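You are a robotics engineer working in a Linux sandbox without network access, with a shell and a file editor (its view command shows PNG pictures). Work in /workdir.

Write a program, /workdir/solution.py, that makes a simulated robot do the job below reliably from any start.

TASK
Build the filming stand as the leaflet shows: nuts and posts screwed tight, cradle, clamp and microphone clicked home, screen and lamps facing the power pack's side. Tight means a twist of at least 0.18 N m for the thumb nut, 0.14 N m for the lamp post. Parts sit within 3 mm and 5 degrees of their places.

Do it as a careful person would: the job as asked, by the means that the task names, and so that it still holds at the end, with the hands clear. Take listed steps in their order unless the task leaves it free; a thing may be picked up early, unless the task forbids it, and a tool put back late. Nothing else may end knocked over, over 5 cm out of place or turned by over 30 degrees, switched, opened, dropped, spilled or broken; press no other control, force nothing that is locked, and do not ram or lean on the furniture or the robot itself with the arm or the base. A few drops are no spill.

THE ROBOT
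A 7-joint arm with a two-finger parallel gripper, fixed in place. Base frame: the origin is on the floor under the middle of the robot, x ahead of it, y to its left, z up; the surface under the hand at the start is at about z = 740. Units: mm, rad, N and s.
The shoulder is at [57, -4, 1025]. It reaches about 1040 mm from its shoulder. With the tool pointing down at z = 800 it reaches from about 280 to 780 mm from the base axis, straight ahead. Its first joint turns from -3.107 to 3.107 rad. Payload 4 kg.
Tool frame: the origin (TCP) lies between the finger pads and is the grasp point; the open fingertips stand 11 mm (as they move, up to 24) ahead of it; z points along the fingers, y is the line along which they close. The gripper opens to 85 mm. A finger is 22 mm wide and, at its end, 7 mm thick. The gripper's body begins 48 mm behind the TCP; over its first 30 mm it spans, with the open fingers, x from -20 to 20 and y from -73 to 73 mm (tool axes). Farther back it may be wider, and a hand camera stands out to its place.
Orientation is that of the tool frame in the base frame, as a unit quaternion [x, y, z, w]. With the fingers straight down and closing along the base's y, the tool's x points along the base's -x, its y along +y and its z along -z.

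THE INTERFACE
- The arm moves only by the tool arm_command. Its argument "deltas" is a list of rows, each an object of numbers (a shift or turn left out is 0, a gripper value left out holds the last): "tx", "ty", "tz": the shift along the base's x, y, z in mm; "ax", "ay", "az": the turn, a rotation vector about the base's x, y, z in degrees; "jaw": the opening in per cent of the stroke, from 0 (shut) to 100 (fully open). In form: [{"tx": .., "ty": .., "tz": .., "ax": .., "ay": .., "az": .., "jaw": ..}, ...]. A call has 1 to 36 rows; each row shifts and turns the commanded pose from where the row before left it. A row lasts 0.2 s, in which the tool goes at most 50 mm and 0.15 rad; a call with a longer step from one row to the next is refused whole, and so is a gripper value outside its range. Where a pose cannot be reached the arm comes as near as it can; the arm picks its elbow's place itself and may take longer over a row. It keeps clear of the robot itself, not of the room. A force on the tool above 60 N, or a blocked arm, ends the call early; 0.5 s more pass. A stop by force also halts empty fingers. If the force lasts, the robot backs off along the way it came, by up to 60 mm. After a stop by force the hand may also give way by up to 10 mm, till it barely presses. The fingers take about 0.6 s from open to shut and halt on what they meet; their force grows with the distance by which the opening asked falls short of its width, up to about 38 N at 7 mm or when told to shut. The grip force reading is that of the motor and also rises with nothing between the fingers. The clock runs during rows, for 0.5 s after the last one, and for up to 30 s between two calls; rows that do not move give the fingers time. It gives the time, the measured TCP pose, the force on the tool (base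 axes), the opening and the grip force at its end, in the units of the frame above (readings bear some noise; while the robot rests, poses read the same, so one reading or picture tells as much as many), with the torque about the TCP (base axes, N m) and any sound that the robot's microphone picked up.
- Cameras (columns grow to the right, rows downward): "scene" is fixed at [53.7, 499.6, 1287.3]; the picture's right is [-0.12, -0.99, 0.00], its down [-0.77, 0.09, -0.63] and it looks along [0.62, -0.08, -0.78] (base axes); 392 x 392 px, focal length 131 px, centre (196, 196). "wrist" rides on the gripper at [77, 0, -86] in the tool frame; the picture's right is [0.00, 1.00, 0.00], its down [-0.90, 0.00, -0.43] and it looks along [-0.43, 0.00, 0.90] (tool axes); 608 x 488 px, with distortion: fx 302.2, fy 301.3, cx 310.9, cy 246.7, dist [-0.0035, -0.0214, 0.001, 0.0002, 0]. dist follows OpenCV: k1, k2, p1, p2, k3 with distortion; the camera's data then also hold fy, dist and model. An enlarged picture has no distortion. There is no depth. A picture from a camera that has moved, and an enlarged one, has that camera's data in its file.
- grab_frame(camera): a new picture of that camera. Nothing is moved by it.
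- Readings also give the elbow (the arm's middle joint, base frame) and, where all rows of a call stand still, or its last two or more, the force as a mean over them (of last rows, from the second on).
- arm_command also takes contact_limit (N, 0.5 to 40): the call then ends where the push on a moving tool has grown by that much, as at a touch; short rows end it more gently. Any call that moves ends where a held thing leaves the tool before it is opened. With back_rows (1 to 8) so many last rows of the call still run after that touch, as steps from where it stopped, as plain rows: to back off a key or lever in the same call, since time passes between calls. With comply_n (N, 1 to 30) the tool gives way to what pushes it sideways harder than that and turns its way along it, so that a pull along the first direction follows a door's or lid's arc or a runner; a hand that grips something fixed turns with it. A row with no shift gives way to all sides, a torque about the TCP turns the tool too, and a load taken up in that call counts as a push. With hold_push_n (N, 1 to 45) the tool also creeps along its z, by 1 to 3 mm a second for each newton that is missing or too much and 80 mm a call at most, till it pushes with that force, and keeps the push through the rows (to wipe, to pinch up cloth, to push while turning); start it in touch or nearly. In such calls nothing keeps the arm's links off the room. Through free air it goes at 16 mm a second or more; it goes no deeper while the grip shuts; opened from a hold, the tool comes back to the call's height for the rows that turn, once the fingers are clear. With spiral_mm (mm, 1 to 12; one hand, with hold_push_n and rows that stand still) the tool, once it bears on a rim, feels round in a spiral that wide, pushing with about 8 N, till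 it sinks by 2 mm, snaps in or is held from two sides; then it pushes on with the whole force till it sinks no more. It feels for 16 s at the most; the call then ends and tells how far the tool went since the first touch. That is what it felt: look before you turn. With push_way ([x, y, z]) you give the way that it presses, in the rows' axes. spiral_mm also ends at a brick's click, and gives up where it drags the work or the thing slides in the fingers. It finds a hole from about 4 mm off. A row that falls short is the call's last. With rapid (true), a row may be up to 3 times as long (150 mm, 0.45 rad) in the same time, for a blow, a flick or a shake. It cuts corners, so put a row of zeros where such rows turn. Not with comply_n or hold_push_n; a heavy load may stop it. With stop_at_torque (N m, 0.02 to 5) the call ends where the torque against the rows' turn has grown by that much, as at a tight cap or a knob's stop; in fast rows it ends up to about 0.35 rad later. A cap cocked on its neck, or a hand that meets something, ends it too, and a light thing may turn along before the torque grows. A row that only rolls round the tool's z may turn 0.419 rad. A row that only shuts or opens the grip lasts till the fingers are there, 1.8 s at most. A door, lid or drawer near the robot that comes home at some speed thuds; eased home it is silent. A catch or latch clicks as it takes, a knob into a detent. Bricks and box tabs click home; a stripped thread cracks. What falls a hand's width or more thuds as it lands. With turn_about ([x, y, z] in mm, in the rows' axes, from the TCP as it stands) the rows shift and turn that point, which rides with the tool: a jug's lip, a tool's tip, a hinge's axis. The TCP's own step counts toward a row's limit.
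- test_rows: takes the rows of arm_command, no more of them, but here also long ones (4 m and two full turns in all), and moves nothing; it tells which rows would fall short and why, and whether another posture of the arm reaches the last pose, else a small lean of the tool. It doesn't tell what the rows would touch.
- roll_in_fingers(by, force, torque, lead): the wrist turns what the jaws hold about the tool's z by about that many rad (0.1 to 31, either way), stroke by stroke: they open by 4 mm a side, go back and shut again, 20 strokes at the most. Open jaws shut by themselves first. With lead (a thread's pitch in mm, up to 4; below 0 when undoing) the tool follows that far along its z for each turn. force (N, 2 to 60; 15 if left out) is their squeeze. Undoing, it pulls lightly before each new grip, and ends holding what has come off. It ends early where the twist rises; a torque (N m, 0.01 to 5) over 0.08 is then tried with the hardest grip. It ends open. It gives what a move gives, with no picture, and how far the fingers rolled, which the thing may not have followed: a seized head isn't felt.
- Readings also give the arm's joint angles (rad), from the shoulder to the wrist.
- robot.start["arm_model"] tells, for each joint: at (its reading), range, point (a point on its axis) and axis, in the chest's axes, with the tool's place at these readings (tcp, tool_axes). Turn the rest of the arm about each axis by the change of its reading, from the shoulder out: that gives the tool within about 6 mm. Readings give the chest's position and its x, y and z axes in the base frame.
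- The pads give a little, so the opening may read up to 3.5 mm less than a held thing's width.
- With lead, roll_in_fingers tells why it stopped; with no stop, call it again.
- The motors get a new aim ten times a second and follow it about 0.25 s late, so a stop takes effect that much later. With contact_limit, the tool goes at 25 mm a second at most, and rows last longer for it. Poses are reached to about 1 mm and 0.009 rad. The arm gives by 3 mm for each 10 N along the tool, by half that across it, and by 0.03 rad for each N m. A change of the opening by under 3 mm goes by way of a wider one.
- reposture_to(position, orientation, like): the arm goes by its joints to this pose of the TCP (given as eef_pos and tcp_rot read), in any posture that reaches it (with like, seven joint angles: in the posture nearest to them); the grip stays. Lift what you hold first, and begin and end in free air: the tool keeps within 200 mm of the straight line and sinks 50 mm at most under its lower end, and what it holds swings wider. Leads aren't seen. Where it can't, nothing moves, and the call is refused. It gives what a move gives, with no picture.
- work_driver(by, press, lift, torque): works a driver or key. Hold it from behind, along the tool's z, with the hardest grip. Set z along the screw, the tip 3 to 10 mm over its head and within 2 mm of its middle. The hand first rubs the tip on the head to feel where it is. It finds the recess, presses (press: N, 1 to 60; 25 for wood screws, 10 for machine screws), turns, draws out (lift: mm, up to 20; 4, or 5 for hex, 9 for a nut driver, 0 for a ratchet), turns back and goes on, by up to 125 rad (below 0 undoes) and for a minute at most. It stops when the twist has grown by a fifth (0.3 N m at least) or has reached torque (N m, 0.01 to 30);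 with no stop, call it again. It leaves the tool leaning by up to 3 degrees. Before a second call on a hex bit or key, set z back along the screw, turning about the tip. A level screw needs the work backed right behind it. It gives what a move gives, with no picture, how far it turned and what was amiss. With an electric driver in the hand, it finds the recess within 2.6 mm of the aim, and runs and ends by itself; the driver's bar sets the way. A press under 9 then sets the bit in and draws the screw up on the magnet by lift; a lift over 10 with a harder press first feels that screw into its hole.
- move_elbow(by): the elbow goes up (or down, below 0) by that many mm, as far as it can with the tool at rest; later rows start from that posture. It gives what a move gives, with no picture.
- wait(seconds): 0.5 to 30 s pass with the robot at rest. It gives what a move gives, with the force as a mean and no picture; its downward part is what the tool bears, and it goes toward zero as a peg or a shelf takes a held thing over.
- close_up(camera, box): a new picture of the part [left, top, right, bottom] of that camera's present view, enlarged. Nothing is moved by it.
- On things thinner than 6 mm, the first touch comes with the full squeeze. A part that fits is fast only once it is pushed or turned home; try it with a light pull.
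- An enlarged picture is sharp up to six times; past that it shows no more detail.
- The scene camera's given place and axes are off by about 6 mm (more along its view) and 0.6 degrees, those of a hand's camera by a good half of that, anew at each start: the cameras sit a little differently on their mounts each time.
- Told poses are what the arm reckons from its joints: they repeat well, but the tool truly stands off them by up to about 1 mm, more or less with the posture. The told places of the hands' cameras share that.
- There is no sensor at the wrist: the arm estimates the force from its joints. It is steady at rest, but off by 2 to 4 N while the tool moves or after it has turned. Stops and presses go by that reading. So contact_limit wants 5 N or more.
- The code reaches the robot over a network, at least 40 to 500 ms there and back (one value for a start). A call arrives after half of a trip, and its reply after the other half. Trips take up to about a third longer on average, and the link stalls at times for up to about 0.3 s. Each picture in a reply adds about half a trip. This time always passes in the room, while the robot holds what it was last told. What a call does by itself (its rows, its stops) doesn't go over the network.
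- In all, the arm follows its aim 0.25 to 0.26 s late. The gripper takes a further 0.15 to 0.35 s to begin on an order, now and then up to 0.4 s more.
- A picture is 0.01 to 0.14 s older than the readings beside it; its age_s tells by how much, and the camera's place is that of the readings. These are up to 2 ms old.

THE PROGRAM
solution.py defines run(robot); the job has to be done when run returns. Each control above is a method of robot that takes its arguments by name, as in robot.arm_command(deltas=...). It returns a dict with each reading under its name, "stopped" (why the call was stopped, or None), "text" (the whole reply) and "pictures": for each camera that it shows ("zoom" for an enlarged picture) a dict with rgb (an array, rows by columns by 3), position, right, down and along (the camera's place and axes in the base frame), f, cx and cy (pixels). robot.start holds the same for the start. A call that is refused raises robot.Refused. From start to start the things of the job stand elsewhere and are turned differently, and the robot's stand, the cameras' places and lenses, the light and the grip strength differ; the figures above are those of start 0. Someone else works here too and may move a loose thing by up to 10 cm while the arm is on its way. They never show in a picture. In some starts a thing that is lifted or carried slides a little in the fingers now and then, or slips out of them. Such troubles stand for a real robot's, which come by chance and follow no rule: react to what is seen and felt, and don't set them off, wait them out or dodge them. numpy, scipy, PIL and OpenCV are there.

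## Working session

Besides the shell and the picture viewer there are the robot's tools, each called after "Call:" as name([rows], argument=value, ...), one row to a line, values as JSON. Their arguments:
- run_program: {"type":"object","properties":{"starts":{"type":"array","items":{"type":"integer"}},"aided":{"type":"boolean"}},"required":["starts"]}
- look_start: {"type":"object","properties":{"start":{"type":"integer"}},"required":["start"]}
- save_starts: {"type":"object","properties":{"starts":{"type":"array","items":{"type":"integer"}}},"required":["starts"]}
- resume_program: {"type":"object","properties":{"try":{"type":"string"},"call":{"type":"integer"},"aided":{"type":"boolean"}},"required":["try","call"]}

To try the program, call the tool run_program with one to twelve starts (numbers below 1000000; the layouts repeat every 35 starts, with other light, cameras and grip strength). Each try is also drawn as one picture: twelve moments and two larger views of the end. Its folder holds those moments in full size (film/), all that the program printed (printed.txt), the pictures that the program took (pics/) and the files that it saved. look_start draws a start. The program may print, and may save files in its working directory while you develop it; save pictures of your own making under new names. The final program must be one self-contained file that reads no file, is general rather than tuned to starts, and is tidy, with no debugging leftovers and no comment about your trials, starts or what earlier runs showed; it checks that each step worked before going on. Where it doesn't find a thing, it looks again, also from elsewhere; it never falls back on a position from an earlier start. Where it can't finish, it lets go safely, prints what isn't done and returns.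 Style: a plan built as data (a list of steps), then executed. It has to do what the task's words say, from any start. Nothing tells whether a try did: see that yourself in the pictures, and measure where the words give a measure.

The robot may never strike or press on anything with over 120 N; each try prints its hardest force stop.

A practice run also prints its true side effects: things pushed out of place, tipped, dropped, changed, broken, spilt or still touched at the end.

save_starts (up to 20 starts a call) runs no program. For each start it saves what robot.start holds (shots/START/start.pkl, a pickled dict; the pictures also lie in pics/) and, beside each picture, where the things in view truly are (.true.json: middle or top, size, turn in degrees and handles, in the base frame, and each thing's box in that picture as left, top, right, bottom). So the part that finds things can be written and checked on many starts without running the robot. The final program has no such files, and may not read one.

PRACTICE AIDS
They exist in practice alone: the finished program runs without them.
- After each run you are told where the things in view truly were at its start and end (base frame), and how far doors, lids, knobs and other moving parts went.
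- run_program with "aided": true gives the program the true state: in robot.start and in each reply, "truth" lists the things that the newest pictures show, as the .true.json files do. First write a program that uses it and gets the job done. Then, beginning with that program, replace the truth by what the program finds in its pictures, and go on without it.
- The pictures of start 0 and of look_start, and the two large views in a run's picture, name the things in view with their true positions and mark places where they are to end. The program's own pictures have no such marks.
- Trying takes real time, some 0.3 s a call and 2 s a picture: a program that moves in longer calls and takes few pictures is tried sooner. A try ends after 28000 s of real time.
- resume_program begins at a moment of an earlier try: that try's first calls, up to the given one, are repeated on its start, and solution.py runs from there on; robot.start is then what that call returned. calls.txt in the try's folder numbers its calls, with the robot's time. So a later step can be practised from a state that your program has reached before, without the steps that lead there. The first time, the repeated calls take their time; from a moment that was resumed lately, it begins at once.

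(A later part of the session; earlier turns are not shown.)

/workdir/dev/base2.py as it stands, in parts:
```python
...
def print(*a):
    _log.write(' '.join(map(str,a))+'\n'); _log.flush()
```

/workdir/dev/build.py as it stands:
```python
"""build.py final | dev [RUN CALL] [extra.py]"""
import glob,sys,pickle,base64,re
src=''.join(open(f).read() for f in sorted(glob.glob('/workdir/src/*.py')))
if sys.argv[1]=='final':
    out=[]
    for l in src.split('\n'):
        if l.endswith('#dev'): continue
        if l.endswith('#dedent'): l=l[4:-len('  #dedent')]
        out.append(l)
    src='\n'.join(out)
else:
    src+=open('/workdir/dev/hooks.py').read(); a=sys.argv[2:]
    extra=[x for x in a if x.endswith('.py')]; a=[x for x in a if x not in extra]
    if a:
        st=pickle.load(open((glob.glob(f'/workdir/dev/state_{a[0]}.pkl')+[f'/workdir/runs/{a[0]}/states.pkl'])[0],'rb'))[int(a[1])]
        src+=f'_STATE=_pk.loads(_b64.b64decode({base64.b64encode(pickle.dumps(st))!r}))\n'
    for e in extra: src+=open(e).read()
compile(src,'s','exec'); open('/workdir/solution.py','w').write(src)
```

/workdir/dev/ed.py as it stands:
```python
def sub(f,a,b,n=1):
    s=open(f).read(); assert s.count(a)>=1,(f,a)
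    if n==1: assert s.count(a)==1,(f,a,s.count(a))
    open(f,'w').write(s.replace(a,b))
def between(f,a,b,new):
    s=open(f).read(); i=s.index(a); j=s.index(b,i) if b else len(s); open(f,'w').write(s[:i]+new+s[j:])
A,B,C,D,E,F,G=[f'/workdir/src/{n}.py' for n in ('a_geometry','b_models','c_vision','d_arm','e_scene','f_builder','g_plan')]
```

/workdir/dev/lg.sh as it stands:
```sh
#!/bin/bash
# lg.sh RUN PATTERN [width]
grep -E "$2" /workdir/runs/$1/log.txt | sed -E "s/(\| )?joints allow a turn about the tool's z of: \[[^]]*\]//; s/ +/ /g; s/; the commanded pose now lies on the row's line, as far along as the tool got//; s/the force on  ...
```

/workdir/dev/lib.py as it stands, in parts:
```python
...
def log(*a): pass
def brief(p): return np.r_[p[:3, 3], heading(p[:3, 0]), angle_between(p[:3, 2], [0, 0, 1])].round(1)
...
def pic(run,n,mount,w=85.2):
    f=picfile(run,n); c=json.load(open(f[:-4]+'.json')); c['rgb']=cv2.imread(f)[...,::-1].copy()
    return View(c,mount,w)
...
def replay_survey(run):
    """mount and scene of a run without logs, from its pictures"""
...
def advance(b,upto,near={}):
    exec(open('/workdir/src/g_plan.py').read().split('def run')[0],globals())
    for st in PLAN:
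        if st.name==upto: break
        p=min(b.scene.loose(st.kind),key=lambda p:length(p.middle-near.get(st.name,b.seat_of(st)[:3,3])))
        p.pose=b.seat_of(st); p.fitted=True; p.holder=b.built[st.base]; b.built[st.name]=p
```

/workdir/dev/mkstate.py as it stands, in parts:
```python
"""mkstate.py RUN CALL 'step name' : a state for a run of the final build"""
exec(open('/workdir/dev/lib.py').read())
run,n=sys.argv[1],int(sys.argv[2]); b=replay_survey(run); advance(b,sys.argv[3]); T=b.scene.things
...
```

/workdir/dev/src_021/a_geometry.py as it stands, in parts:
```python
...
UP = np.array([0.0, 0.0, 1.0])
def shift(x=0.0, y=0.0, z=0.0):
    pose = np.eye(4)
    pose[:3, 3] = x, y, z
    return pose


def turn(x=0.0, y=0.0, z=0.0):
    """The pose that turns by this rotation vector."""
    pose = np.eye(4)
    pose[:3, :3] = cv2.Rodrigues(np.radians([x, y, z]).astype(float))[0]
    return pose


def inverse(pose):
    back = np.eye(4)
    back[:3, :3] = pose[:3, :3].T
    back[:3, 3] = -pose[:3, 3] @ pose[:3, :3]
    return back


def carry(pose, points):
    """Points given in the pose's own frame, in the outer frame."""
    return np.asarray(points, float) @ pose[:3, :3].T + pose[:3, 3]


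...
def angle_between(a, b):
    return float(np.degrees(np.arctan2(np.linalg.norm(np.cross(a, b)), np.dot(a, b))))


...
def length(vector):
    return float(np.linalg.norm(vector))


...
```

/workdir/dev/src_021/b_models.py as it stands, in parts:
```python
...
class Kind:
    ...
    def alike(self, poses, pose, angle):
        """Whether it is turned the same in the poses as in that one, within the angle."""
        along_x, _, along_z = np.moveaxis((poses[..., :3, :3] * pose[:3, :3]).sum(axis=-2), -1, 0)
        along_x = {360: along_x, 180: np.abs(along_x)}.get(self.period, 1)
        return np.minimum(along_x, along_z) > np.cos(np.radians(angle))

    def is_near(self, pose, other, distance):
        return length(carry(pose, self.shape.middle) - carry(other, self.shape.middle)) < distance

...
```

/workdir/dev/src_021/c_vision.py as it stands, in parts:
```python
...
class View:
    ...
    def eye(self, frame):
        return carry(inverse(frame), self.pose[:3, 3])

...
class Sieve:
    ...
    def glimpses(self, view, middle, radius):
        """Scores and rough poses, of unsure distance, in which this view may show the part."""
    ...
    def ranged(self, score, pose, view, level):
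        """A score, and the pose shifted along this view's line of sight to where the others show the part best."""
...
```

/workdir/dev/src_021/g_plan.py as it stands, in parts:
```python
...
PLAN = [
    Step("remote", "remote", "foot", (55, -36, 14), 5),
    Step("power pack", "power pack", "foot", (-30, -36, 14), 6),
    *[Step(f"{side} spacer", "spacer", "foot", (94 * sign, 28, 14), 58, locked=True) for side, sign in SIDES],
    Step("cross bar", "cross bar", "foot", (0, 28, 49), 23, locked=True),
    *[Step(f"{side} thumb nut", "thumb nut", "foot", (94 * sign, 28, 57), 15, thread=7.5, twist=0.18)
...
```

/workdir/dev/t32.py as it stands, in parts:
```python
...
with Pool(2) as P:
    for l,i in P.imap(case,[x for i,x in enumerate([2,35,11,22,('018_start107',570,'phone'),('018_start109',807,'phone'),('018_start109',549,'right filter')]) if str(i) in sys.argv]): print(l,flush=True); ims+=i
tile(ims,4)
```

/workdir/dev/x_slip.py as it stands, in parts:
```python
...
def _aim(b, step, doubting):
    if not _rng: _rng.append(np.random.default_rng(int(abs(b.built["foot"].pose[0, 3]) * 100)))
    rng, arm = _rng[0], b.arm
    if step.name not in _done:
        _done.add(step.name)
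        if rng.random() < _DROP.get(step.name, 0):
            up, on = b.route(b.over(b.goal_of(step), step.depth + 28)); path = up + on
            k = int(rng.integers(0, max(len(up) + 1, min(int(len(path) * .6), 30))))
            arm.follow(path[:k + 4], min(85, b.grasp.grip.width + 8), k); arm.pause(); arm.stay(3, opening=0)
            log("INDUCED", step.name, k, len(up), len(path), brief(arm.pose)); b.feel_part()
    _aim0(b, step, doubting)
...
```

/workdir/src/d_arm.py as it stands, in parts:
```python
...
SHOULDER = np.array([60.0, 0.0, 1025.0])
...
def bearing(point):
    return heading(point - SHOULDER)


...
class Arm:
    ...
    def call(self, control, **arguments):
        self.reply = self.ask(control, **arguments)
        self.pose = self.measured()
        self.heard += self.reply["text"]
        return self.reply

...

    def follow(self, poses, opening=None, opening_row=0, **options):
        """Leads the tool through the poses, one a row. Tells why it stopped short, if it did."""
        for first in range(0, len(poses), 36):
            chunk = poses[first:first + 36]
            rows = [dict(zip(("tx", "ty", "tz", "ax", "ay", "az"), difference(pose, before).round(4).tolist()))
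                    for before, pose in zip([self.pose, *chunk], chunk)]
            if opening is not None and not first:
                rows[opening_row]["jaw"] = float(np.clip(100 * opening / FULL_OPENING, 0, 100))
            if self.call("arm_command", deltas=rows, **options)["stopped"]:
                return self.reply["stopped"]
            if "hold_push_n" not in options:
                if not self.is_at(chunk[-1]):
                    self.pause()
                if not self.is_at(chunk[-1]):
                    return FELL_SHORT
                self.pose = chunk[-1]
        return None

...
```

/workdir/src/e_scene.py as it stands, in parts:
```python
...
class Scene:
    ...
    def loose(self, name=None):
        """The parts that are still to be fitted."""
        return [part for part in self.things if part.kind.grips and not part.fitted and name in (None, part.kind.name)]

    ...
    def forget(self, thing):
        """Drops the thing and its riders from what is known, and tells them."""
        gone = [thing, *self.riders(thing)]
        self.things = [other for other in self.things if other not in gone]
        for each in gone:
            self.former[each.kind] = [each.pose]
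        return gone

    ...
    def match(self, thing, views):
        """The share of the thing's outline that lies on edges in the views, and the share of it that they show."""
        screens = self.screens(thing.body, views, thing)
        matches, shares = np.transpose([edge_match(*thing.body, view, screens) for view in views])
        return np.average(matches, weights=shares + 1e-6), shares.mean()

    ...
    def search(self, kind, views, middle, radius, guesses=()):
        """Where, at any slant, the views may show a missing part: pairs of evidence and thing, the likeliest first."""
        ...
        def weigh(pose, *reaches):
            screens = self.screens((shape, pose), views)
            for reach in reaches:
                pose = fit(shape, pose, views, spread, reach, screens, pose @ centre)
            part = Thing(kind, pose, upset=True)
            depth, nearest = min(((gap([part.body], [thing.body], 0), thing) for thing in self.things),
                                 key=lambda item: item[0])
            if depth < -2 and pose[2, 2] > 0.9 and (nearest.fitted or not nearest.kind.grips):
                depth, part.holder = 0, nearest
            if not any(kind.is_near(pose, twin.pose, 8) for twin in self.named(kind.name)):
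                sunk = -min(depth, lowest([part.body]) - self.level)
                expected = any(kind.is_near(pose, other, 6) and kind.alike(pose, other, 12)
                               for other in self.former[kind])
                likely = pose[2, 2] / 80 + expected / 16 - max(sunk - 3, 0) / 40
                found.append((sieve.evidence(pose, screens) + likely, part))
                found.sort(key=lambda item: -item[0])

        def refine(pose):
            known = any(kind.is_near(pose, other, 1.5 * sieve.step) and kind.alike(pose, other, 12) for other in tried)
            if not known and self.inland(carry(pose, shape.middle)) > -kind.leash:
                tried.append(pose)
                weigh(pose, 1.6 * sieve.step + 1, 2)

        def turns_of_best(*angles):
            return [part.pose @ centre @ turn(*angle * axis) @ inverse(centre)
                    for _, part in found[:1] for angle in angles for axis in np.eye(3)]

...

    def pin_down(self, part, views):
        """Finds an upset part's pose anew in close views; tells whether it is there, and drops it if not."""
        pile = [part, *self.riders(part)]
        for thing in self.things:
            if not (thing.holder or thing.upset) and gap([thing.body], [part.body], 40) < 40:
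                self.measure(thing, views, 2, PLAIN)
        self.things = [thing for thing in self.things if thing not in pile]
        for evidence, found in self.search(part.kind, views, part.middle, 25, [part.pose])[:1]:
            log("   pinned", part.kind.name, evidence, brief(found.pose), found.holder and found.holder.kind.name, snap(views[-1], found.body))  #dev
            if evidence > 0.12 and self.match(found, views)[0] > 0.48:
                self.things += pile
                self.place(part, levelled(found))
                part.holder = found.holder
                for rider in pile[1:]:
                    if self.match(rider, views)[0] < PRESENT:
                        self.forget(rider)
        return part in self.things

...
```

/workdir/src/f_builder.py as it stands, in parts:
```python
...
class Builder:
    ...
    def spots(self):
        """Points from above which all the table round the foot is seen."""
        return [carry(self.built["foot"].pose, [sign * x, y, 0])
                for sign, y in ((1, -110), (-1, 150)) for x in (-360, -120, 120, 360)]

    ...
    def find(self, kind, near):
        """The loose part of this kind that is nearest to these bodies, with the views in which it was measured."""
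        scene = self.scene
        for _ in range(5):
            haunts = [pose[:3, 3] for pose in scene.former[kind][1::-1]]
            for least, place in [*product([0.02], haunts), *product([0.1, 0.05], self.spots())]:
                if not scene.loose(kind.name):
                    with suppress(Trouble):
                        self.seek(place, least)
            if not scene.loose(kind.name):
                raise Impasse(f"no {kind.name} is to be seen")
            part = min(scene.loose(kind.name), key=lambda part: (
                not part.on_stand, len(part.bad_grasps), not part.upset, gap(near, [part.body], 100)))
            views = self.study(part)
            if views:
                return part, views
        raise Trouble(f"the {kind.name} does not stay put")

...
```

Call:
resume_program(try="021_start196", call=344)

```text
start 196: the program ran to its end; ended at 1136 s after 87 calls; force stops 0; side effects: none; picture: runs/026_start196/film.png
truly, at the start (base frame, mm): cross bar middle [600.0, 267.0, 759.0], turned -88.0 degrees; spacer tube middle [321.0, 205.0, 757.0], turned -1.0 degrees; video lamp middle [383.0, 44.0, 764.0], turned -125.0 degrees; warm filter middle [613.0, 43.0, 775.0], turned -101.0 degrees; spacer tube middle [395.0, 539.0, 757.0], turned -29.0 degrees; video lamp middle [470.0, 45.0, 764.0], turned 2.0 degrees; warm filter middle [597.0, -40.0, 775.0], turned -101.0 degrees; filming phone middle [626.0, 542.0, 774.0], turned -82.0 degrees; foam windscreen middle [307.0, 361.0, 755.0], turned -163.0 degrees; power pack middle [304.0, 25.0, 752.0], turned -98.0 degrees; shutter remote middle [456.0, -149.0, 747.0], turned -156.0 degrees; thumb nut middle [344.0, 494.0, 747.0], turned 67.0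 degrees; thumb nut middle [368.0, 589.0, 747.0], turned 10.0 degrees; lamp post middle [404.0, 135.0, 768.0], turned -61.0 degrees; phone cradle middle [537.0, 548.0, 771.0], turned -98.0 degrees; top clamp middle [659.0, 314.0, 751.0], turned 83.0 degrees
truly, at the end (base frame, mm): cross bar middle [501.0, 290.0, 797.0], turned -90.0 degrees; video lamp middle [497.0, 438.0, 866.0], turned -90.0 degrees; warm filter middle [614.0, 43.0, 775.0], turned -101.0 degrees; spacer tube middle [500.0, 384.0, 771.0], turned -66.0 degrees; video lamp middle [494.0, 11.0, 764.0], turned -150.0 degrees; filming phone middle [626.0, 542.0, 774.0], turned -82.0 degrees; foam windscreen middle [307.0, 361.0, 755.0], turned -163.0 degrees; power pack middle [436.0, 320.0, 766.0], turned -90.0 degrees; shutter remote middle [436.0, 235.0, 761.0], turned -90.0 degrees; thumb nut middle [500.0, 196.0, 804.0], turned 42.0 degrees; lamp post middle [501.0, 438.0, 825.0], turned -57.0 degrees; thumb nut middle [500.0, 384.0, 804.0], turned -26.0 degrees; lamp post middle [500.0, 142.0, 825.0], turned -91.0 degrees; phone cradle middle [501.0, 290.0, 816.0], turned -90.0 degrees; top clamp middle [659.0, 314.0, 751.0], turned 83.0 degrees; microphone middle [430.0, 469.0, 769.0], turned -57.0 degrees
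```

```bash
cd /workdir && dev/lg.sh 026_start196 'STEP|TROUBLE|seek|glimps|pinned|GONE|grasp cost|shut|lifted|probe|seated|ELBOW|NOTE|SLID' 170 | head -40
```

```text
[344 0] STEP left lamp
[346 869] GONE ['lamp']
[352 880] seek [469.69 44.98 759.05] [] ['lamp']
[352 880] glimpsed lamp 0.39 [ 568.8 -0.2 758.9 -104.1 87.7]
[359 931] pinned lamp 0.60 [522.7 11. 759.3 76.6 91.6] None v359b
[367 958] pinned lamp 0.49 [522.8 11. 759.5 76.5 91.3] None v367b
[367 958] grasp cost inf None
[367 958] grasp cost 6.04 ((0, 0, 36), 56, 76, array([ 0.3 , 497.84, -256.19, -193.83, 0.17, -0.04]), array([ 0. , 0. , 18.5]), False)
[372 998] shut [ 0.41 -1. -0.02 -0.3 -0.06 -0.01] F[2.1, -1.4, 1.0] T[0.28, 0.25, 0.17] w56.1 g22.7  
[373 999] lifted True F[-2.6, 1.2, -2.4] T[-0.12, -0.41, -0.18] w56.1 g22.3 
[386 1022] pinned lamp 0.61 [476.4 19.1 759.4 90.1 91. ] None v386a
[386 1022] grasp cost 56.31 ((0, 0, 36), 56, 76, array([ 2.4 , 459.34, -258.52, -182.3 , 1.6 , 39.97]), array([ 0. , 0. , 18.5]), False)
[387 1041] ELBOW [ 2. 486. -226. -182. 2. 40.] [460.2, -60.9, 1140.8] [ -8. 74. -32. 42. 23. 109. -14.]
[391 1047] shut [ 0.21 -0.27 1.31 0.05 0.24 -0.32] F[0.6, -0.9, 0.2] T[0.21, 0.08, -0.18] w56.1 g22.5  
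[392 1048] lifted True F[-0.3, 0.9, -1.8] T[-0.21, 0.09, 0.06] w56.1 g22.7 
[393 1054] ELBOW [ 0. 438. -203. -60. 44. 25.] [328.9, -322.0, 1056.1] [-49. 87. -80. 71. 33. 92. 102.]
[403 1070] grasp cost 0.86 ((0, 0, 36), 56, 76, array([ 7.26, 327.22, -239.58, -221.77, 0.07, -0.06]), array([ 0. , 0. , 18.5]), True)
[408 1079] shut [-0.24 0.2 0.69 0.05 0.25 -0.3 ] F[-0.6, -0.8, -0.8] T[0.22, 0.02, -0.17] w56.1 g22.9  
[409 1080] lifted True F[-0.2, 0.6, -0.8] T[-0.09, 0.01, -0.16] w56.1 g22.8 
[422 1108] seated left lamp [-0.12 0.02 -0.3 ] -0.34 0.25
[426 1117] seated remote [-0.62 -0.5 0. ] -0.00 0.00
[426 1117] seated power pack [-0.59 -0.19 0. ] 0.26 0.00
[426 1117] seated cradle [ 0.21 0.23 -0. ] -0.13 0.00
[430 1133] seated left lamp [-0.15 0.02 -0.59] -0.32 0.22
```

```bash
cd /workdir && dev/lg.sh 025_start167 'STEP|TROUBLE|seek|glimps|pinned|GONE|grasp cost|shut|lifted|probe|ELBOW|NOTE|SLID' 170 | tail -n +37; python3 - <<'E'
exec(open('/workdir/dev/ed.py').read())
sub(D,'''        for first in range(0, len(poses), 36):
            chunk = poses[first:first + 36]
''','''        leans = [angle_between(pose[:3, 2], -UP) for pose in (self.pose, poses[-1])]
        tilting = max(leans) > 20 and angle_between(self.pose[:3, 2], poses[-1][:3, 2]) > 5
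        size = 3 if tilting else 36
        for first in range(0, len(poses), size):
            chunk = poses[first:first + size]
''')
sub(D,'''            if opening is not None and not first:
                rows[opening_row]["jaw"]''','''            if opening is not None and first <= opening_row < first + size:
                rows[opening_row - first]["jaw"]''')
sub(D,'''                return self.reply["stopped"]
''','''                return self.reply["stopped"]
            if tilting:
                self.keep_elbow_up()
''')
sub(D,'''    def follow(self, poses''','''    def keep_elbow_up(self):
        """Raises an elbow that has swung out sideways as the tool tilted."""
        elbow = carry(turn(z=-bearing(self.pose[:3, 3])), self.reply["elbow"] - SHOULDER)
        log("   elbow", elbow.round(), np.degrees(self.reply["joint angles"]).round())  #dev
        if abs(elbow[1]) > 130:
            with suppress(Trouble):
                self.call("move_elbow", by=200)

    def follow(self, poses''')
sub(E,'''kind.is_near(pose, other, 6) and kind.alike(pose, other, 12)''','''kind.is_near(pose, other, 12) and kind.alike(pose, other, 25)''')
between(E,'        def turns_of_best(*angles):','    def pin_down','''        def best():
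            return [part.pose for _, part in found[:1]]

        def turned(poses, *angles):
            return [pose @ centre @ turn(*angle * axis) @ inverse(centre)
                    for pose in poses for angle in angles for axis in np.eye(3)]

        rough = [sieve.ranged(*glimpse, view, self.level)
                 for view in views for glimpse in sieve.glimpses(view, middle, radius)]
        for pose in [*guesses, *[pose for _, pose in sorted(rough, key=lambda item: -item[0])]]:
            if len(tried) < 22 + radius / 10 and sum(kind.is_near(pose, other, radius / 10) for other in tried) < 9:
                refine(pose)
        for pose in turned([shift(z=4) @ guess for guess in guesses], 14, -14):
            refine(pose)
        for _ in range(2):
            for pose in turned(best(), 0, 14, -14, 180, 90, -90):
                refine(pose)
        for pose in turned(best(), 180):
            weigh(pose)
        return found

''')
sub(F,'''            for least, place in [*product([0.02], haunts), *product([0.1, 0.05], self.spots())]:
''','''            spots = sorted(self.spots(), key=lambda spot: sum(length(spot - haunt) for haunt in haunts))
            for least, place in [*product([0.02], haunts), *product([0.1, 0.05], spots)]:
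''')
E
cat > dev/t36.py <<'E'
exec(open('/workdir/dev/lib.py').read())
b=replay_survey('021_start167'); advance(b,'right filter'); sc=b.scene
f=sc.loose('filter')[0]; print(brief(f.pose)); sc.forget(f); ims=[]
for r,C,rad in (('021_start167',(473,475,477),230),('021_start167',(496,498,500),230),('025_start167',(470,472,474),230),('025_start167',(513,515,517),25)):
    V=[pic(r,c,b.mount) for c in C]; place=np.array([725,96,sc.level+20+20*(rad<50)]); t0=time.time()
    R=sc.search(f.kind,V,place,rad,sc.former[f.kind])
    for e,p in R[:1]+[x for x in R if not f.kind.alike(x[1].pose,R[0][1].pose,5)][:1]: print(C,round(e,2),brief(p.pose),p.holder and p.holder.kind.name,np.array(sc.match(p,V)),round(time.time()-t0))
E
export OMP_NUM_THREADS=1 OPENBLAS_NUM_THREADS=1; python3 dev/t36.py
```

```text
[616 1874] seek [723.85 95.36 759.52] [] ['filter']
[632 1944] STEP right filter
[638 1959] seek [730.42 89.42 759.52] [] ['filter']
[638 1959] glimpsed filter 0.09 [729. 88.1 755.8 -47. 16.3]
[644 1980] pinned filter 0.22 [730.7 88.2 753.2 -47.7 17.9] filter block v644b
[652 2000] pinned filter 0.23 [730.6 88.1 753.4 -47.6 17.9] filter block v652b
[652 2000] grasp cost 10.95 ((0, 0, 52), 2.3, 22.3, array([ 8.85, 665.5 , -203.34, -236.43, -8.34, -5.52]), array([ 0., 0., 33.]), True)
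[657 2014] shut [ 0.37 0.26 -1.09 0.15 0.4 -0. ] F[-0.2, 0.7, 2.1] T[-0.04, -0.17, -0.06] w2.4 g24.5  
[658 2016] lifted True F[-0.1, -0.2, -2.1] T[0.07, -0.02, -0.16] w2.4 g24.3 
[665 2026] probe (0, 0) True 0.42
[668 2030] probe (0, 0.8) False 0.03
[726.8  95.6 745.5 132.9   0. ]
(473, 475, 477) 0.09 [730.3  89.6 754.6 -47.3  17.5] filter block [0.54 0.85] 16
(473, 475, 477) 0.08 [734.   96.3 747.4 130.3  15.3] filter block [0.45 0.8 ] 16
(496, 498, 500) 0.08 [730.8  88.5 754.7 -47.2  18.2] filter block [0.54 0.85] 20
(496, 498, 500) 0.06 [728.4  96.4 750.  136.    7.9] filter block [0.44 0.79] 20
(470, 472, 474) 0.07 [727.   89.9 755.2 -46.1  14.4] filter block [0.52 0.85] 19
(470, 472, 474) 0.01 [717.3  95.4 747.5 133.3  15.6] filter block [0.46 0.87] 19
(513, 515, 517) 0.19 [730.4  89.5 753.2 132.4  17.7] filter block [0.57 0.84] 10
(513, 515, 517) 0.01 [702.6 118.9 773.2 120.6  71.6] None [0.45 0.88] 10
```

```bash
cd /workdir && python3 - <<'E'
s=open('/workdir/dev/x_slip.py').read()
import re
s=re.sub(r"_DROP = \{.*\}","_DROP = {**{s.name: .16 for s in PLAN}, 'left lamp': .3, 'right lamp': .3, 'cross bar': .05}",s)
s=s.replace("int(len(path) * .6)","int(len(path) * .4)")
open('/workdir/dev/x_slip2.py','w').write(s)
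E
python3 dev/build.py dev dev/x_slip2.py
```

```text
(no output)
```

Call:
run_program(starts=[210,212,214,215,218,219,223,224,225,230], aided=true)

```text
start 210: the program ran to its end; ended at 3177 s after 1058 calls; force stops 0; side effects: none; picture: runs/027_start210/film.png
truly, at the start (base frame, mm): cross bar middle [524.0, 434.0, 759.0], turned -41.0 degrees; spacer tube middle [457.0, 166.0, 757.0], turned 136.0 degrees; video lamp middle [542.0, 85.0, 764.0], turned -22.0 degrees; warm filter middle [659.0, 169.0, 775.0], turned -28.0 degrees; video lamp middle [458.0, 64.0, 764.0], turned 44.0 degrees; warm filter middle [733.0, 129.0, 775.0], turned -28.0 degrees; filming phone middle [285.0, 644.0, 774.0], turned -51.0 degrees; foam windscreen middle [196.0, 714.0, 755.0], turned -131.0 degrees; power pack middle [658.0, 24.0, 752.0], turned 169.0 degrees; shutter remote middle [412.0, 108.0, 747.0], turned -109.0 degrees; thumb nut middle [259.0, 450.0, 747.0], turned -47.0 degrees; lamp post middle [378.0, 203.0, 768.0], turned -102.0 degrees; lamp post middle [820.0, 266.0, 768.0], turned -135.0 degrees; phone cradle middle [277.0, 546.0, 771.0], turned -45.0 degrees; top clamp middle [259.0, 280.0, 751.0], turned 34.0 degrees; microphone middle [175.0, 481.0, 769.0], turned -74.0 degrees
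truly, at the end (base frame, mm): cross bar middle [431.0, 347.0, 797.0], turned 135.0 degrees; spacer tube middle [498.0, 280.0, 771.0], turned 113.0 degrees; video lamp middle [324.0, 448.0, 866.0], turned -44.0 degrees; warm filter middle [316.0, 440.0, 875.0], turned 135.0 degrees; spacer tube middle [365.0, 414.0, 771.0], turned -54.0 degrees; video lamp middle [534.0, 240.0, 866.0], turned -44.0 degrees; warm filter middle [525.0, 232.0, 875.0], turned -44.0 degrees; filming phone middle [431.0, 348.0, 830.0], turned -45.0 degrees; foam windscreen middle [432.0, 347.0, 912.0], turned -141.0 degrees; power pack middle [365.0, 323.0, 766.0], turned -45.0 degrees; shutter remote middle [425.0, 262.0, 761.0], turned -33.0 degrees; thumb nut middle [364.0, 413.0, 804.0], turned -32.0 degrees; lamp post middle [326.0, 451.0, 825.0], turned -73.0 degrees; thumb nut middle [498.0, 280.0, 804.0], turned 162.0 degrees; lamp post middle [536.0, 243.0, 825.0], turned -133.0 degrees; phone cradle middle [431.0, 347.0, 816.0], turned -45.0 degrees

start 212: the program ran to its end; ended at 1204 s after 515 calls; force stops 0; side effects: none; picture: runs/027_start212/film.png
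truly, at the start (base frame, mm): cross bar middle [502.0, 478.0, 759.0], turned -44.0 degrees; spacer tube middle [157.0, 433.0, 757.0], turned 142.0 degrees; video lamp middle [258.0, 355.0, 764.0], turned -102.0 degrees; warm filter middle [690.0, 390.0, 775.0], turned -48.0 degrees; spacer tube middle [352.0, 297.0, 757.0], turned 175.0 degrees; video lamp middle [784.0, 226.0, 764.0], turned -82.0 degrees; warm filter middle [746.0, 328.0, 775.0], turned -48.0 degrees; filming phone middle [342.0, 680.0, 774.0], turned -37.0 degrees; foam windscreen middle [207.0, 485.0, 755.0], turned 74.0 degrees; power pack middle [543.0, 241.0, 752.0], turned -122.0 degrees; shutter remote middle [469.0, 137.0, 747.0], turned 54.0 degrees; thumb nut middle [362.0, 223.0, 747.0], turned 9.0 degrees; lamp post middle [645.0, 160.0, 768.0], turned 166.0 degrees; thumb nut middle [69.0, 509.0, 747.0], turned -133.0 degrees; lamp post middle [698.0, 181.0, 768.0], turned 88.0 degrees; phone cradle middle [253.0, 635.0, 771.0], turned -42.0 degrees
truly, at the end (base frame, mm): cross bar middle [431.0, 417.0, 797.0], turned -45.0 degrees; video lamp middle [258.0, 355.0, 764.0], turned -102.0 degrees; warm filter middle [690.0, 390.0, 775.0], turned -48.0 degrees; video lamp middle [784.0, 226.0, 764.0], turned -82.0 degrees; warm filter middle [746.0, 328.0, 775.0], turned -48.0 degrees; filming phone middle [342.0, 680.0, 774.0], turned -37.0 degrees; foam windscreen middle [207.0, 485.0, 755.0], turned 74.0 degrees; power pack middle [365.0, 394.0, 766.0], turned 135.0 degrees; shutter remote middle [425.0, 333.0, 761.0], turned 86.0 degrees; thumb nut middle [365.0, 484.0, 804.0], turned -2.0 degrees; lamp post middle [536.0, 313.0, 825.0], turned 167.0 degrees; thumb nut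 middle [498.0, 351.0, 804.0], turned 168.0 degrees; lamp post middle [326.0, 521.0, 825.0], turned 166.0 degrees; phone cradle middle [253.0, 634.0, 771.0], turned -41.0 degrees; stand foot middle [411.0, 398.0, 776.0], turned -45.0 degrees; bar rest middle [502.0, 478.0, 745.0], turned 46.0 degrees
Not done: cradle, left lamp, right lamp, left filter, right filter, phone, clamp, microphone, windscreen (the arm stopped on its way (it fell short))

start 214: the program ran to its end; ended at 849 s after 344 calls; force stops 0; side effects: none; picture: runs/027_start214/film.png
truly, at the start (base frame, mm): cross bar middle [554.0, 467.0, 759.0], turned -37.0 degrees; spacer tube middle [323.0, 338.0, 757.0], turned -95.0 degrees; video lamp middle [564.0, 177.0, 764.0], turned 47.0 degrees; warm filter middle [765.0, 297.0, 775.0], turned -25.0 degrees; spacer tube middle [365.0, 262.0, 757.0], turned -51.0 degrees; video lamp middle [643.0, 251.0, 764.0], turned -159.0 degrees; warm filter middle [842.0, 262.0, 775.0], turned -25.0 degrees; filming phone middle [354.0, 685.0, 774.0], turned -13.0 degrees; foam windscreen middle [181.0, 454.0, 755.0], turned -68.0 degrees; power pack middle [677.0, 124.0, 752.0], turned 78.0 degrees; shutter remote middle [484.0, 78.0, 747.0], turned -152.0 degrees; thumb nut middle [108.0, 504.0, 747.0], turned -169.0 degrees; lamp post middle [442.0, 197.0, 768.0], turned 168.0 degrees; thumb nut middle [273.0, 492.0, 747.0], turned 100.0 degrees; lamp post middle [306.0, 262.0, 768.0], turned -125.0 degrees; phone cradle middle [301.0, 584.0, 771.0], turned -45.0 degrees
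truly, at the end (base frame, mm): cross bar middle [466.0, 382.0, 797.0], turned 135.0 degrees; video lamp middle [564.0, 177.0, 764.0], turned 47.0 degrees; warm filter middle [765.0, 297.0, 775.0], turned -25.0 degrees; video lamp middle [643.0, 251.0, 764.0], turned -159.0 degrees; warm filter middle [842.0, 262.0, 775.0], turned -25.0 degrees; filming phone middle [354.0, 685.0, 774.0], turned -13.0 degrees; foam windscreen middle [181.0, 454.0, 755.0], turned -68.0 degrees; power pack middle [400.0, 358.0, 766.0], turned 135.0 degrees; shutter remote middle [460.0, 297.0, 761.0], turned -123.0 degrees; thumb nut middle [400.0, 449.0, 804.0], turned 147.0 degrees; lamp post middle [442.0, 197.0, 768.0], turned 168.0 degrees; thumb nut middle [462.0, 333.0, 761.0], turned -30.0 degrees; lamp post middle [306.0, 262.0, 768.0], turned -125.0 degrees; phone cradle middle [301.0, 584.0, 771.0], turned -45.0 degrees; top clamp middle [79.0, 630.0, 751.0], turned 51.0 degrees; microphone middle [250.0, 425.0, 769.0], turned -71.0 degrees
Not done: right thumb nut, left lamp post, right lamp post, cradle, left lamp, right lamp, left filter, right filter, phone, clamp, microphone, windscreen (the arm stopped on its way (it fell short))

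start 215: the program ran to its end; ended at 2000 s after 748 calls; force stops 0; side effects: none; picture: runs/027_start215/film.png
truly, at the start (base frame, mm): cross bar middle [468.0, 454.0, 759.0], turned -45.0 degrees; spacer tube middle [347.0, 222.0, 757.0], turned 118.0 degrees; video lamp middle [517.0, 266.0, 764.0], turned -122.0 degrees; warm filter middle [691.0, 309.0, 775.0], turned -41.0 degrees; spacer tube middle [149.0, 432.0, 757.0], turned 152.0 degrees; video lamp middle [578.0, 42.0, 764.0], turned 103.0 degrees; warm filter middle [755.0, 254.0, 775.0], turned -41.0 degrees; filming phone middle [254.0, 683.0, 774.0], turned -33.0 degrees; foam windscreen middle [43.0, 497.0, 755.0], turned 144.0 degrees; power pack middle [831.0, 348.0, 752.0], turned 22.0 degrees; shutter remote middle [583.0, 219.0, 747.0], turned 56.0 degrees; thumb nut middle [394.0, 185.0, 747.0], turned -119.0 degrees; lamp post middle [647.0, 256.0, 768.0], turned 164.0 degrees; thumb nut middle [182.0, 466.0, 747.0], turned 43.0 degrees; lamp post middle [530.0, 164.0, 768.0], turned -124.0 degrees; phone cradle middle [242.0, 581.0, 771.0], turned -45.0 degrees
truly, at the end (base frame, mm): cross bar middle [394.0, 382.0, 797.0], turned -45.0 degrees; spacer tube middle [461.0, 316.0, 771.0], turned 111.0 degrees; video lamp middle [286.0, 482.0, 866.0], turned -44.0 degrees; warm filter middle [278.0, 474.0, 875.0], turned 136.0 degrees; spacer tube middle [328.0, 447.0, 771.0], turned 143.0 degrees; video lamp middle [497.0, 275.0, 866.0], turned -43.0 degrees; warm filter middle [490.0, 266.0, 875.0], turned -44.0 degrees; filming phone middle [394.0, 382.0, 830.0], turned -45.0 degrees; foam windscreen middle [395.0, 382.0, 912.0], turned 113.0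 degrees; power pack middle [329.0, 358.0, 766.0], turned 135.0 degrees; shutter remote middle [389.0, 298.0, 761.0], turned 102.0 degrees; thumb nut middle [462.0, 316.0, 804.0], turned -103.0 degrees; lamp post middle [289.0, 485.0, 825.0], turned -163.0 degrees; thumb nut middle [328.0, 448.0, 804.0], turned -12.0 degrees; lamp post middle [500.0, 278.0, 825.0], turned -103.0 degrees; phone cradle middle [394.0, 382.0, 816.0], turned -45.0 degrees

start 218: the program ran to its end; ended at 2346 s after 807 calls; force stops 0; side effects: none; picture: runs/027_start218/film.png
truly, at the start (base frame, mm): cross bar middle [599.0, 447.0, 759.0], turned -47.0 degrees; spacer tube middle [52.0, 487.0, 757.0], turned -125.0 degrees; video lamp middle [554.0, 101.0, 764.0], turned -16.0 degrees; warm filter middle [691.0, 251.0, 775.0], turned -52.0 degrees; spacer tube middle [124.0, 590.0, 757.0], turned -99.0 degrees; video lamp middle [605.0, 202.0, 764.0], turned -173.0 degrees; warm filter middle [743.0, 185.0, 775.0], turned -52.0 degrees; filming phone middle [402.0, 638.0, 774.0], turned -44.0 degrees; foam windscreen middle [333.0, 402.0, 755.0], turned -17.0 degrees; power pack middle [315.0, 276.0, 752.0], turned 153.0 degrees; shutter remote middle [653.0, 107.0, 747.0], turned 12.0 degrees; thumb nut middle [172.0, 632.0, 747.0], turned 32.0 degrees; lamp post middle [456.0, 168.0, 768.0], turned -80.0 degrees; thumb nut middle [190.0, 469.0, 747.0], turned 165.0 degrees; lamp post middle [848.0, 120.0, 768.0], turned -69.0 degrees; phone cradle middle [304.0, 625.0, 778.0], turned 134.0 degrees
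truly, at the end (base frame, mm): cross bar middle [502.0, 347.0, 797.0], turned 135.0 degrees; spacer tube middle [435.0, 413.0, 771.0], turned -143.0 degrees; video lamp middle [395.0, 448.0, 866.0], turned -45.0 degrees; warm filter middle [387.0, 440.0, 875.0], turned 134.0 degrees; spacer tube middle [569.0, 280.0, 771.0], turned -145.0 degrees; video lamp middle [604.0, 239.0, 866.0], turned -46.0 degrees; warm filter middle [595.0, 232.0, 875.0], turned -45.0 degrees; filming phone middle [502.0, 346.0, 830.0], turned -45.0 degrees; foam windscreen middle [502.0, 346.0, 912.0], turned -136.0 degrees; power pack middle [436.0, 322.0, 766.0], turned -45.0 degrees; shutter remote middle [496.0, 263.0, 761.0], turned 39.0 degrees; thumb nut middle [436.0, 413.0, 804.0], turned -12.0 degrees; lamp post middle [398.0, 451.0, 825.0], turned -43.0 degrees; thumb nut middle [569.0, 280.0, 804.0], turned 142.0 degrees; lamp post middle [607.0, 242.0, 825.0], turned -44.0 degrees; phone cradle middle [502.0, 347.0, 816.0], turned 135.0 degrees

start 219: the program ran to its end; ended at 2153 s after 814 calls; force stops 0; side effects: none; picture: runs/027_start219/film.png
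truly, at the start (base frame, mm): cross bar middle [550.0, 431.0, 759.0], turned -43.0 degrees; spacer tube middle [467.0, 618.0, 757.0], turned -49.0 degrees; video lamp middle [698.0, 205.0, 764.0], turned -175.0 degrees; spacer tube middle [172.0, 672.0, 757.0], turned 85.0 degrees; video lamp middle [841.0, 150.0, 764.0], turned 149.0 degrees; warm filter middle [804.0, 246.0, 775.0], turned -58.0 degrees; filming phone middle [336.0, 670.0, 774.0], turned -50.0 degrees; foam windscreen middle [296.0, 483.0, 755.0], turned -176.0 degrees; power pack middle [371.0, 230.0, 752.0], turned 44.0 degrees; shutter remote middle [556.0, 124.0, 747.0], turned -126.0 degrees; thumb nut middle [107.0, 495.0, 747.0], turned 102.0 degrees; lamp post middle [628.0, 38.0, 768.0], turned 177.0 degrees; thumb nut middle [160.0, 532.0, 747.0], turned -52.0 degrees; lamp post middle [766.0, 166.0, 768.0], turned 37.0 degrees; phone cradle middle [313.0, 581.0, 771.0], turned -45.0 degrees; top clamp middle [135.0, 417.0, 751.0], turned 112.0 degrees
truly, at the end (base frame, mm): cross bar middle [467.0, 382.0, 797.0], turned 135.0 degrees; spacer tube middle [534.0, 316.0, 771.0], turned -67.0 degrees; video lamp middle [359.0, 484.0, 866.0], turned -45.0 degrees; warm filter middle [561.0, 266.0, 875.0], turned -45.0 degrees; spacer tube middle [400.0, 449.0, 771.0], turned 82.0 degrees; video lamp middle [569.0, 274.0, 866.0], turned -44.0 degrees; warm filter middle [351.0, 476.0, 875.0], turned 134.0 degrees; filming phone middle [467.0, 381.0, 830.0], turned -45.0 degrees; foam windscreen middle [467.0, 381.0, 912.0], turned 93.0 degrees; power pack middle [400.0, 358.0, 766.0], turned 135.0 degrees; shutter remote middle [460.0, 298.0, 761.0], turned -94.0 degrees; thumb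 nut middle [533.0, 316.0, 804.0], turned 28.0 degrees; lamp post middle [362.0, 486.0, 825.0], turned -135.0 degrees; thumb nut middle [400.0, 448.0, 804.0], turned -98.0 degrees; lamp post middle [571.0, 277.0, 825.0], turned 106.0 degrees; phone cradle middle [467.0, 382.0, 816.0], turned -45.0 degrees

start 223: the program ran to its end; ended at 1989 s after 758 calls; force stops 0; side effects: none; picture: runs/027_start223/film.png
truly, at the start (base frame, mm): cross bar middle [524.0, 508.0, 759.0], turned -52.0 degrees; spacer tube middle [439.0, 760.0, 757.0], turned 150.0 degrees; video lamp middle [425.0, 208.0, 764.0], turned -78.0 degrees; warm filter middle [675.0, 337.0, 775.0], turned -60.0 degrees; video lamp middle [521.0, 223.0, 764.0], turned 142.0 degrees; warm filter middle [717.0, 264.0, 775.0], turned -60.0 degrees; filming phone middle [322.0, 687.0, 774.0], turned -40.0 degrees; foam windscreen middle [80.0, 484.0, 755.0], turned -50.0 degrees; power pack middle [584.0, 283.0, 752.0], turned 152.0 degrees; shutter remote middle [472.0, 123.0, 747.0], turned 135.0 degrees; thumb nut middle [19.0, 685.0, 747.0], turned 5.0 degrees; lamp post middle [567.0, 120.0, 768.0], turned 6.0 degrees; lamp post middle [341.0, 294.0, 768.0], turned 80.0 degrees; phone cradle middle [266.0, 637.0, 771.0], turned -46.0 degrees; top clamp middle [111.0, 584.0, 751.0], turned -29.0 degrees; stand foot middle [412.0, 397.0, 776.0], turned -45.0 degrees
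truly, at the end (base frame, mm): cross bar middle [430.0, 416.0, 797.0], turned -45.0 degrees; spacer tube middle [497.0, 349.0, 771.0], turned 158.0 degrees; video lamp middle [323.0, 518.0, 866.0], turned -46.0 degrees; warm filter middle [314.0, 510.0, 875.0], turned 134.0 degrees; spacer tube middle [365.0, 483.0, 771.0], turned -5.0 degrees; video lamp middle [532.0, 308.0, 866.0], turned -45.0 degrees; warm filter middle [523.0, 300.0, 875.0], turned -45.0 degrees; filming phone middle [430.0, 416.0, 830.0], turned -45.0 degrees; foam windscreen middle [430.0, 415.0, 912.0], turned -81.0 degrees; power pack middle [364.0, 393.0, 766.0], turned -45.0 degrees; shutter remote middle [423.0, 332.0, 761.0], turned -151.0 degrees; thumb nut middle [497.0, 350.0, 804.0], turned -40.0 degrees; lamp post middle [326.0, 521.0, 825.0], turned 76.0 degrees; thumb nut middle [364.0, 483.0, 804.0], turned -159.0 degrees; lamp post middle [534.0, 311.0, 825.0], turned 78.0 degrees; phone cradle middle [430.0, 416.0, 816.0], turned -46.0 degrees

start 224: the program ran to its end; ended at 2005 s after 749 calls; force stops 0; side effects: none; picture: runs/027_start224/film.png
truly, at the start (base frame, mm): cross bar middle [451.0, 544.0, 759.0], turned -43.0 degrees; spacer tube middle [118.0, 594.0, 757.0], turned 117.0 degrees; video lamp middle [488.0, 324.0, 764.0], turned 55.0 degrees; warm filter middle [610.0, 388.0, 775.0], turned -53.0 degrees; spacer tube middle [36.0, 580.0, 757.0], turned 122.0 degrees; video lamp middle [779.0, 283.0, 764.0], turned 147.0 degrees; warm filter middle [661.0, 321.0, 775.0], turned -53.0 degrees; filming phone middle [281.0, 741.0, 774.0], turned -45.0 degrees; foam windscreen middle [92.0, 512.0, 755.0], turned 108.0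 degrees; power pack middle [759.0, 425.0, 752.0], turned 12.0 degrees; shutter remote middle [541.0, 281.0, 747.0], turned -52.0 degrees; thumb nut middle [7.0, 704.0, 747.0], turned 59.0 degrees; lamp post middle [413.0, 331.0, 768.0], turned -36.0 degrees; thumb nut middle [169.0, 427.0, 747.0], turned 145.0 degrees; lamp post middle [529.0, 158.0, 768.0], turned -113.0 degrees; phone cradle middle [220.0, 675.0, 771.0], turned -47.0 degrees
truly, at the end (base frame, mm): cross bar middle [361.0, 488.0, 797.0], turned -45.0 degrees; video lamp middle [462.0, 380.0, 866.0], turned -45.0 degrees; warm filter middle [454.0, 372.0, 875.0], turned 135.0 degrees; spacer tube middle [294.0, 555.0, 771.0], turned 107.0 degrees; video lamp middle [253.0, 589.0, 866.0], turned -45.0 degrees; warm filter middle [246.0, 581.0, 875.0], turned 135.0 degrees; filming phone middle [361.0, 487.0, 830.0], turned -45.0 degrees; foam windscreen middle [361.0, 488.0, 912.0], turned 33.0 degrees; power pack middle [294.0, 464.0, 766.0], turned 135.0 degrees; shutter remote middle [354.0, 404.0, 761.0], turned 26.0 degrees; thumb nut middle [427.0, 421.0, 804.0], turned -6.0 degrees; lamp post middle [465.0, 383.0, 825.0], turned -74.0 degrees; thumb nut middle [294.0, 554.0, 804.0], turned 132.0 degrees; lamp post middle [256.0, 592.0, 825.0], turned -27.0 degrees; phone cradle middle [361.0, 488.0, 816.0], turned -45.0 degrees; top clamp middle [361.0, 487.0, 863.0], turned -45.0 degrees

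start 225: the program ran to its end; ended at 1667 s after 684 calls; force stops 0; side effects: none; picture: runs/027_start225/film.png
truly, at the start (base frame, mm): cross bar middle [534.0, 484.0, 759.0], turned -49.0 degrees; spacer tube middle [188.0, 617.0, 757.0], turned -26.0 degrees; video lamp middle [383.0, 237.0, 764.0], turned 56.0 degrees; spacer tube middle [83.0, 682.0, 757.0], turned 3.0 degrees; video lamp middle [800.0, 340.0, 764.0], turned 32.0 degrees; filming phone middle [299.0, 715.0, 774.0], turned -53.0 degrees; foam windscreen middle [150.0, 511.0, 755.0], turned -160.0 degrees; power pack middle [522.0, 89.0, 752.0], turned -50.0 degrees; shutter remote middle [622.0, 101.0, 747.0], turned -65.0 degrees; thumb nut middle [64.0, 526.0, 747.0], turned 125.0 degrees; lamp post middle [497.0, 191.0, 768.0], turned -12.0 degrees; thumb nut middle [254.0, 461.0, 747.0], turned 5.0 degrees; lamp post middle [562.0, 169.0, 768.0], turned -125.0 degrees; phone cradle middle [290.0, 606.0, 771.0], turned -46.0 degrees; top clamp middle [281.0, 300.0, 751.0], turned 67.0 degrees; microphone middle [241.0, 531.0, 769.0], turned -47.0 degrees
truly, at the end (base frame, mm): cross bar middle [432.0, 417.0, 797.0], turned -45.0 degrees; spacer tube middle [497.0, 351.0, 771.0], turned -57.0 degrees; video lamp middle [533.0, 309.0, 866.0], turned -45.0 degrees; warm filter middle [525.0, 301.0, 875.0], turned -45.0 degrees; spacer tube middle [365.0, 484.0, 771.0], turned -9.0 degrees; video lamp middle [326.0, 519.0, 866.0], turned -46.0 degrees; warm filter middle [318.0, 511.0, 875.0], turned 134.0 degrees; filming phone middle [432.0, 417.0, 830.0], turned -46.0 degrees; foam windscreen middle [432.0, 417.0, 912.0], turned -174.0 degrees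; power pack middle [365.0, 394.0, 766.0], turned 135.0 degrees; shutter remote middle [425.0, 333.0, 761.0], turned -23.0 degrees; thumb nut middle [497.0, 350.0, 804.0], turned 80.0 degrees; lamp post middle [536.0, 311.0, 825.0], turned -14.0 degrees; thumb nut middle [365.0, 484.0, 804.0], turned -70.0 degrees; lamp post middle [328.0, 522.0, 825.0], turned -70.0 degrees; phone cradle middle [432.0, 417.0, 816.0], turned -46.0 degrees

start 230: the program ran to its end; ended at 3159 s after 797 calls; force stops 0; side effects: none; picture: runs/027_start230/film.png
truly, at the start (base frame, mm): cross bar middle [657.0, -18.0, 759.0], turned -89.0 degrees; spacer tube middle [583.0, 432.0, 757.0], turned -88.0 degrees; video lamp middle [357.0, -95.0, 764.0], turned -123.0 degrees; warm filter middle [664.0, -270.0, 775.0], turned -91.0 degrees; spacer tube middle [445.0, 192.0, 757.0], turned 166.0 degrees; video lamp middle [535.0, -202.0, 764.0], turned 111.0 degrees; warm filter middle [663.0, -354.0, 775.0], turned -91.0 degrees; filming phone middle [759.0, 243.0, 774.0], turned -65.0 degrees; foam windscreen middle [386.0, 145.0, 755.0], turned -55.0 degrees; power pack middle [450.0, -265.0, 752.0], turned 2.0 degrees; shutter remote middle [533.0, -355.0, 747.0], turned -25.0 degrees; thumb nut middle [543.0, 375.0, 747.0], turned 22.0 degrees; lamp post middle [600.0, -183.0, 768.0], turned 75.0 degrees; thumb nut middle [470.0, 411.0, 747.0], turned -10.0 degrees; lamp post middle [429.0, -207.0, 768.0], turned -82.0 degrees; phone cradle middle [563.0, 228.0, 771.0], turned -90.0 degrees
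truly, at the end (base frame, mm): cross bar middle [551.0, -10.0, 797.0], turned -90.0 degrees; spacer tube middle [550.0, -104.0, 771.0], turned -136.0 degrees; video lamp middle [98.0, 151.0, 74.0], turned 38.0 degrees; warm filter middle [664.0, -270.0, 775.0], turned -91.0 degrees; video lamp middle [547.0, 138.0, 866.0], turned -90.0 degrees; warm filter middle [663.0, -354.0, 775.0], turned -91.0 degrees; filming phone middle [759.0, 243.0, 774.0], turned -65.0 degrees; foam windscreen middle [381.0, 140.0, 755.0], turned -41.0 degrees; power pack middle [486.0, 20.0, 766.0], turned 90.0 degrees; shutter remote middle [486.0, -65.0, 761.0], turned 5.0 degrees; thumb nut middle [550.0, -104.0, 804.0], turned -57.0 degrees; lamp post middle [550.0, -158.0, 825.0], turned 94.0 degrees; thumb nut middle [550.0, 84.0, 804.0], turned 95.0 degrees; lamp post middle [551.0, 138.0, 825.0], turned -42.0 degrees; phone cradle middle [551.0, -10.0, 816.0], turned -90.0 degrees; microphone middle [491.0, 261.0, 769.0], turned -80.0 degrees
Not done: right lamp, left filter, right filter, phone, clamp, microphone, windscreen (no lamp is to be seen)
```

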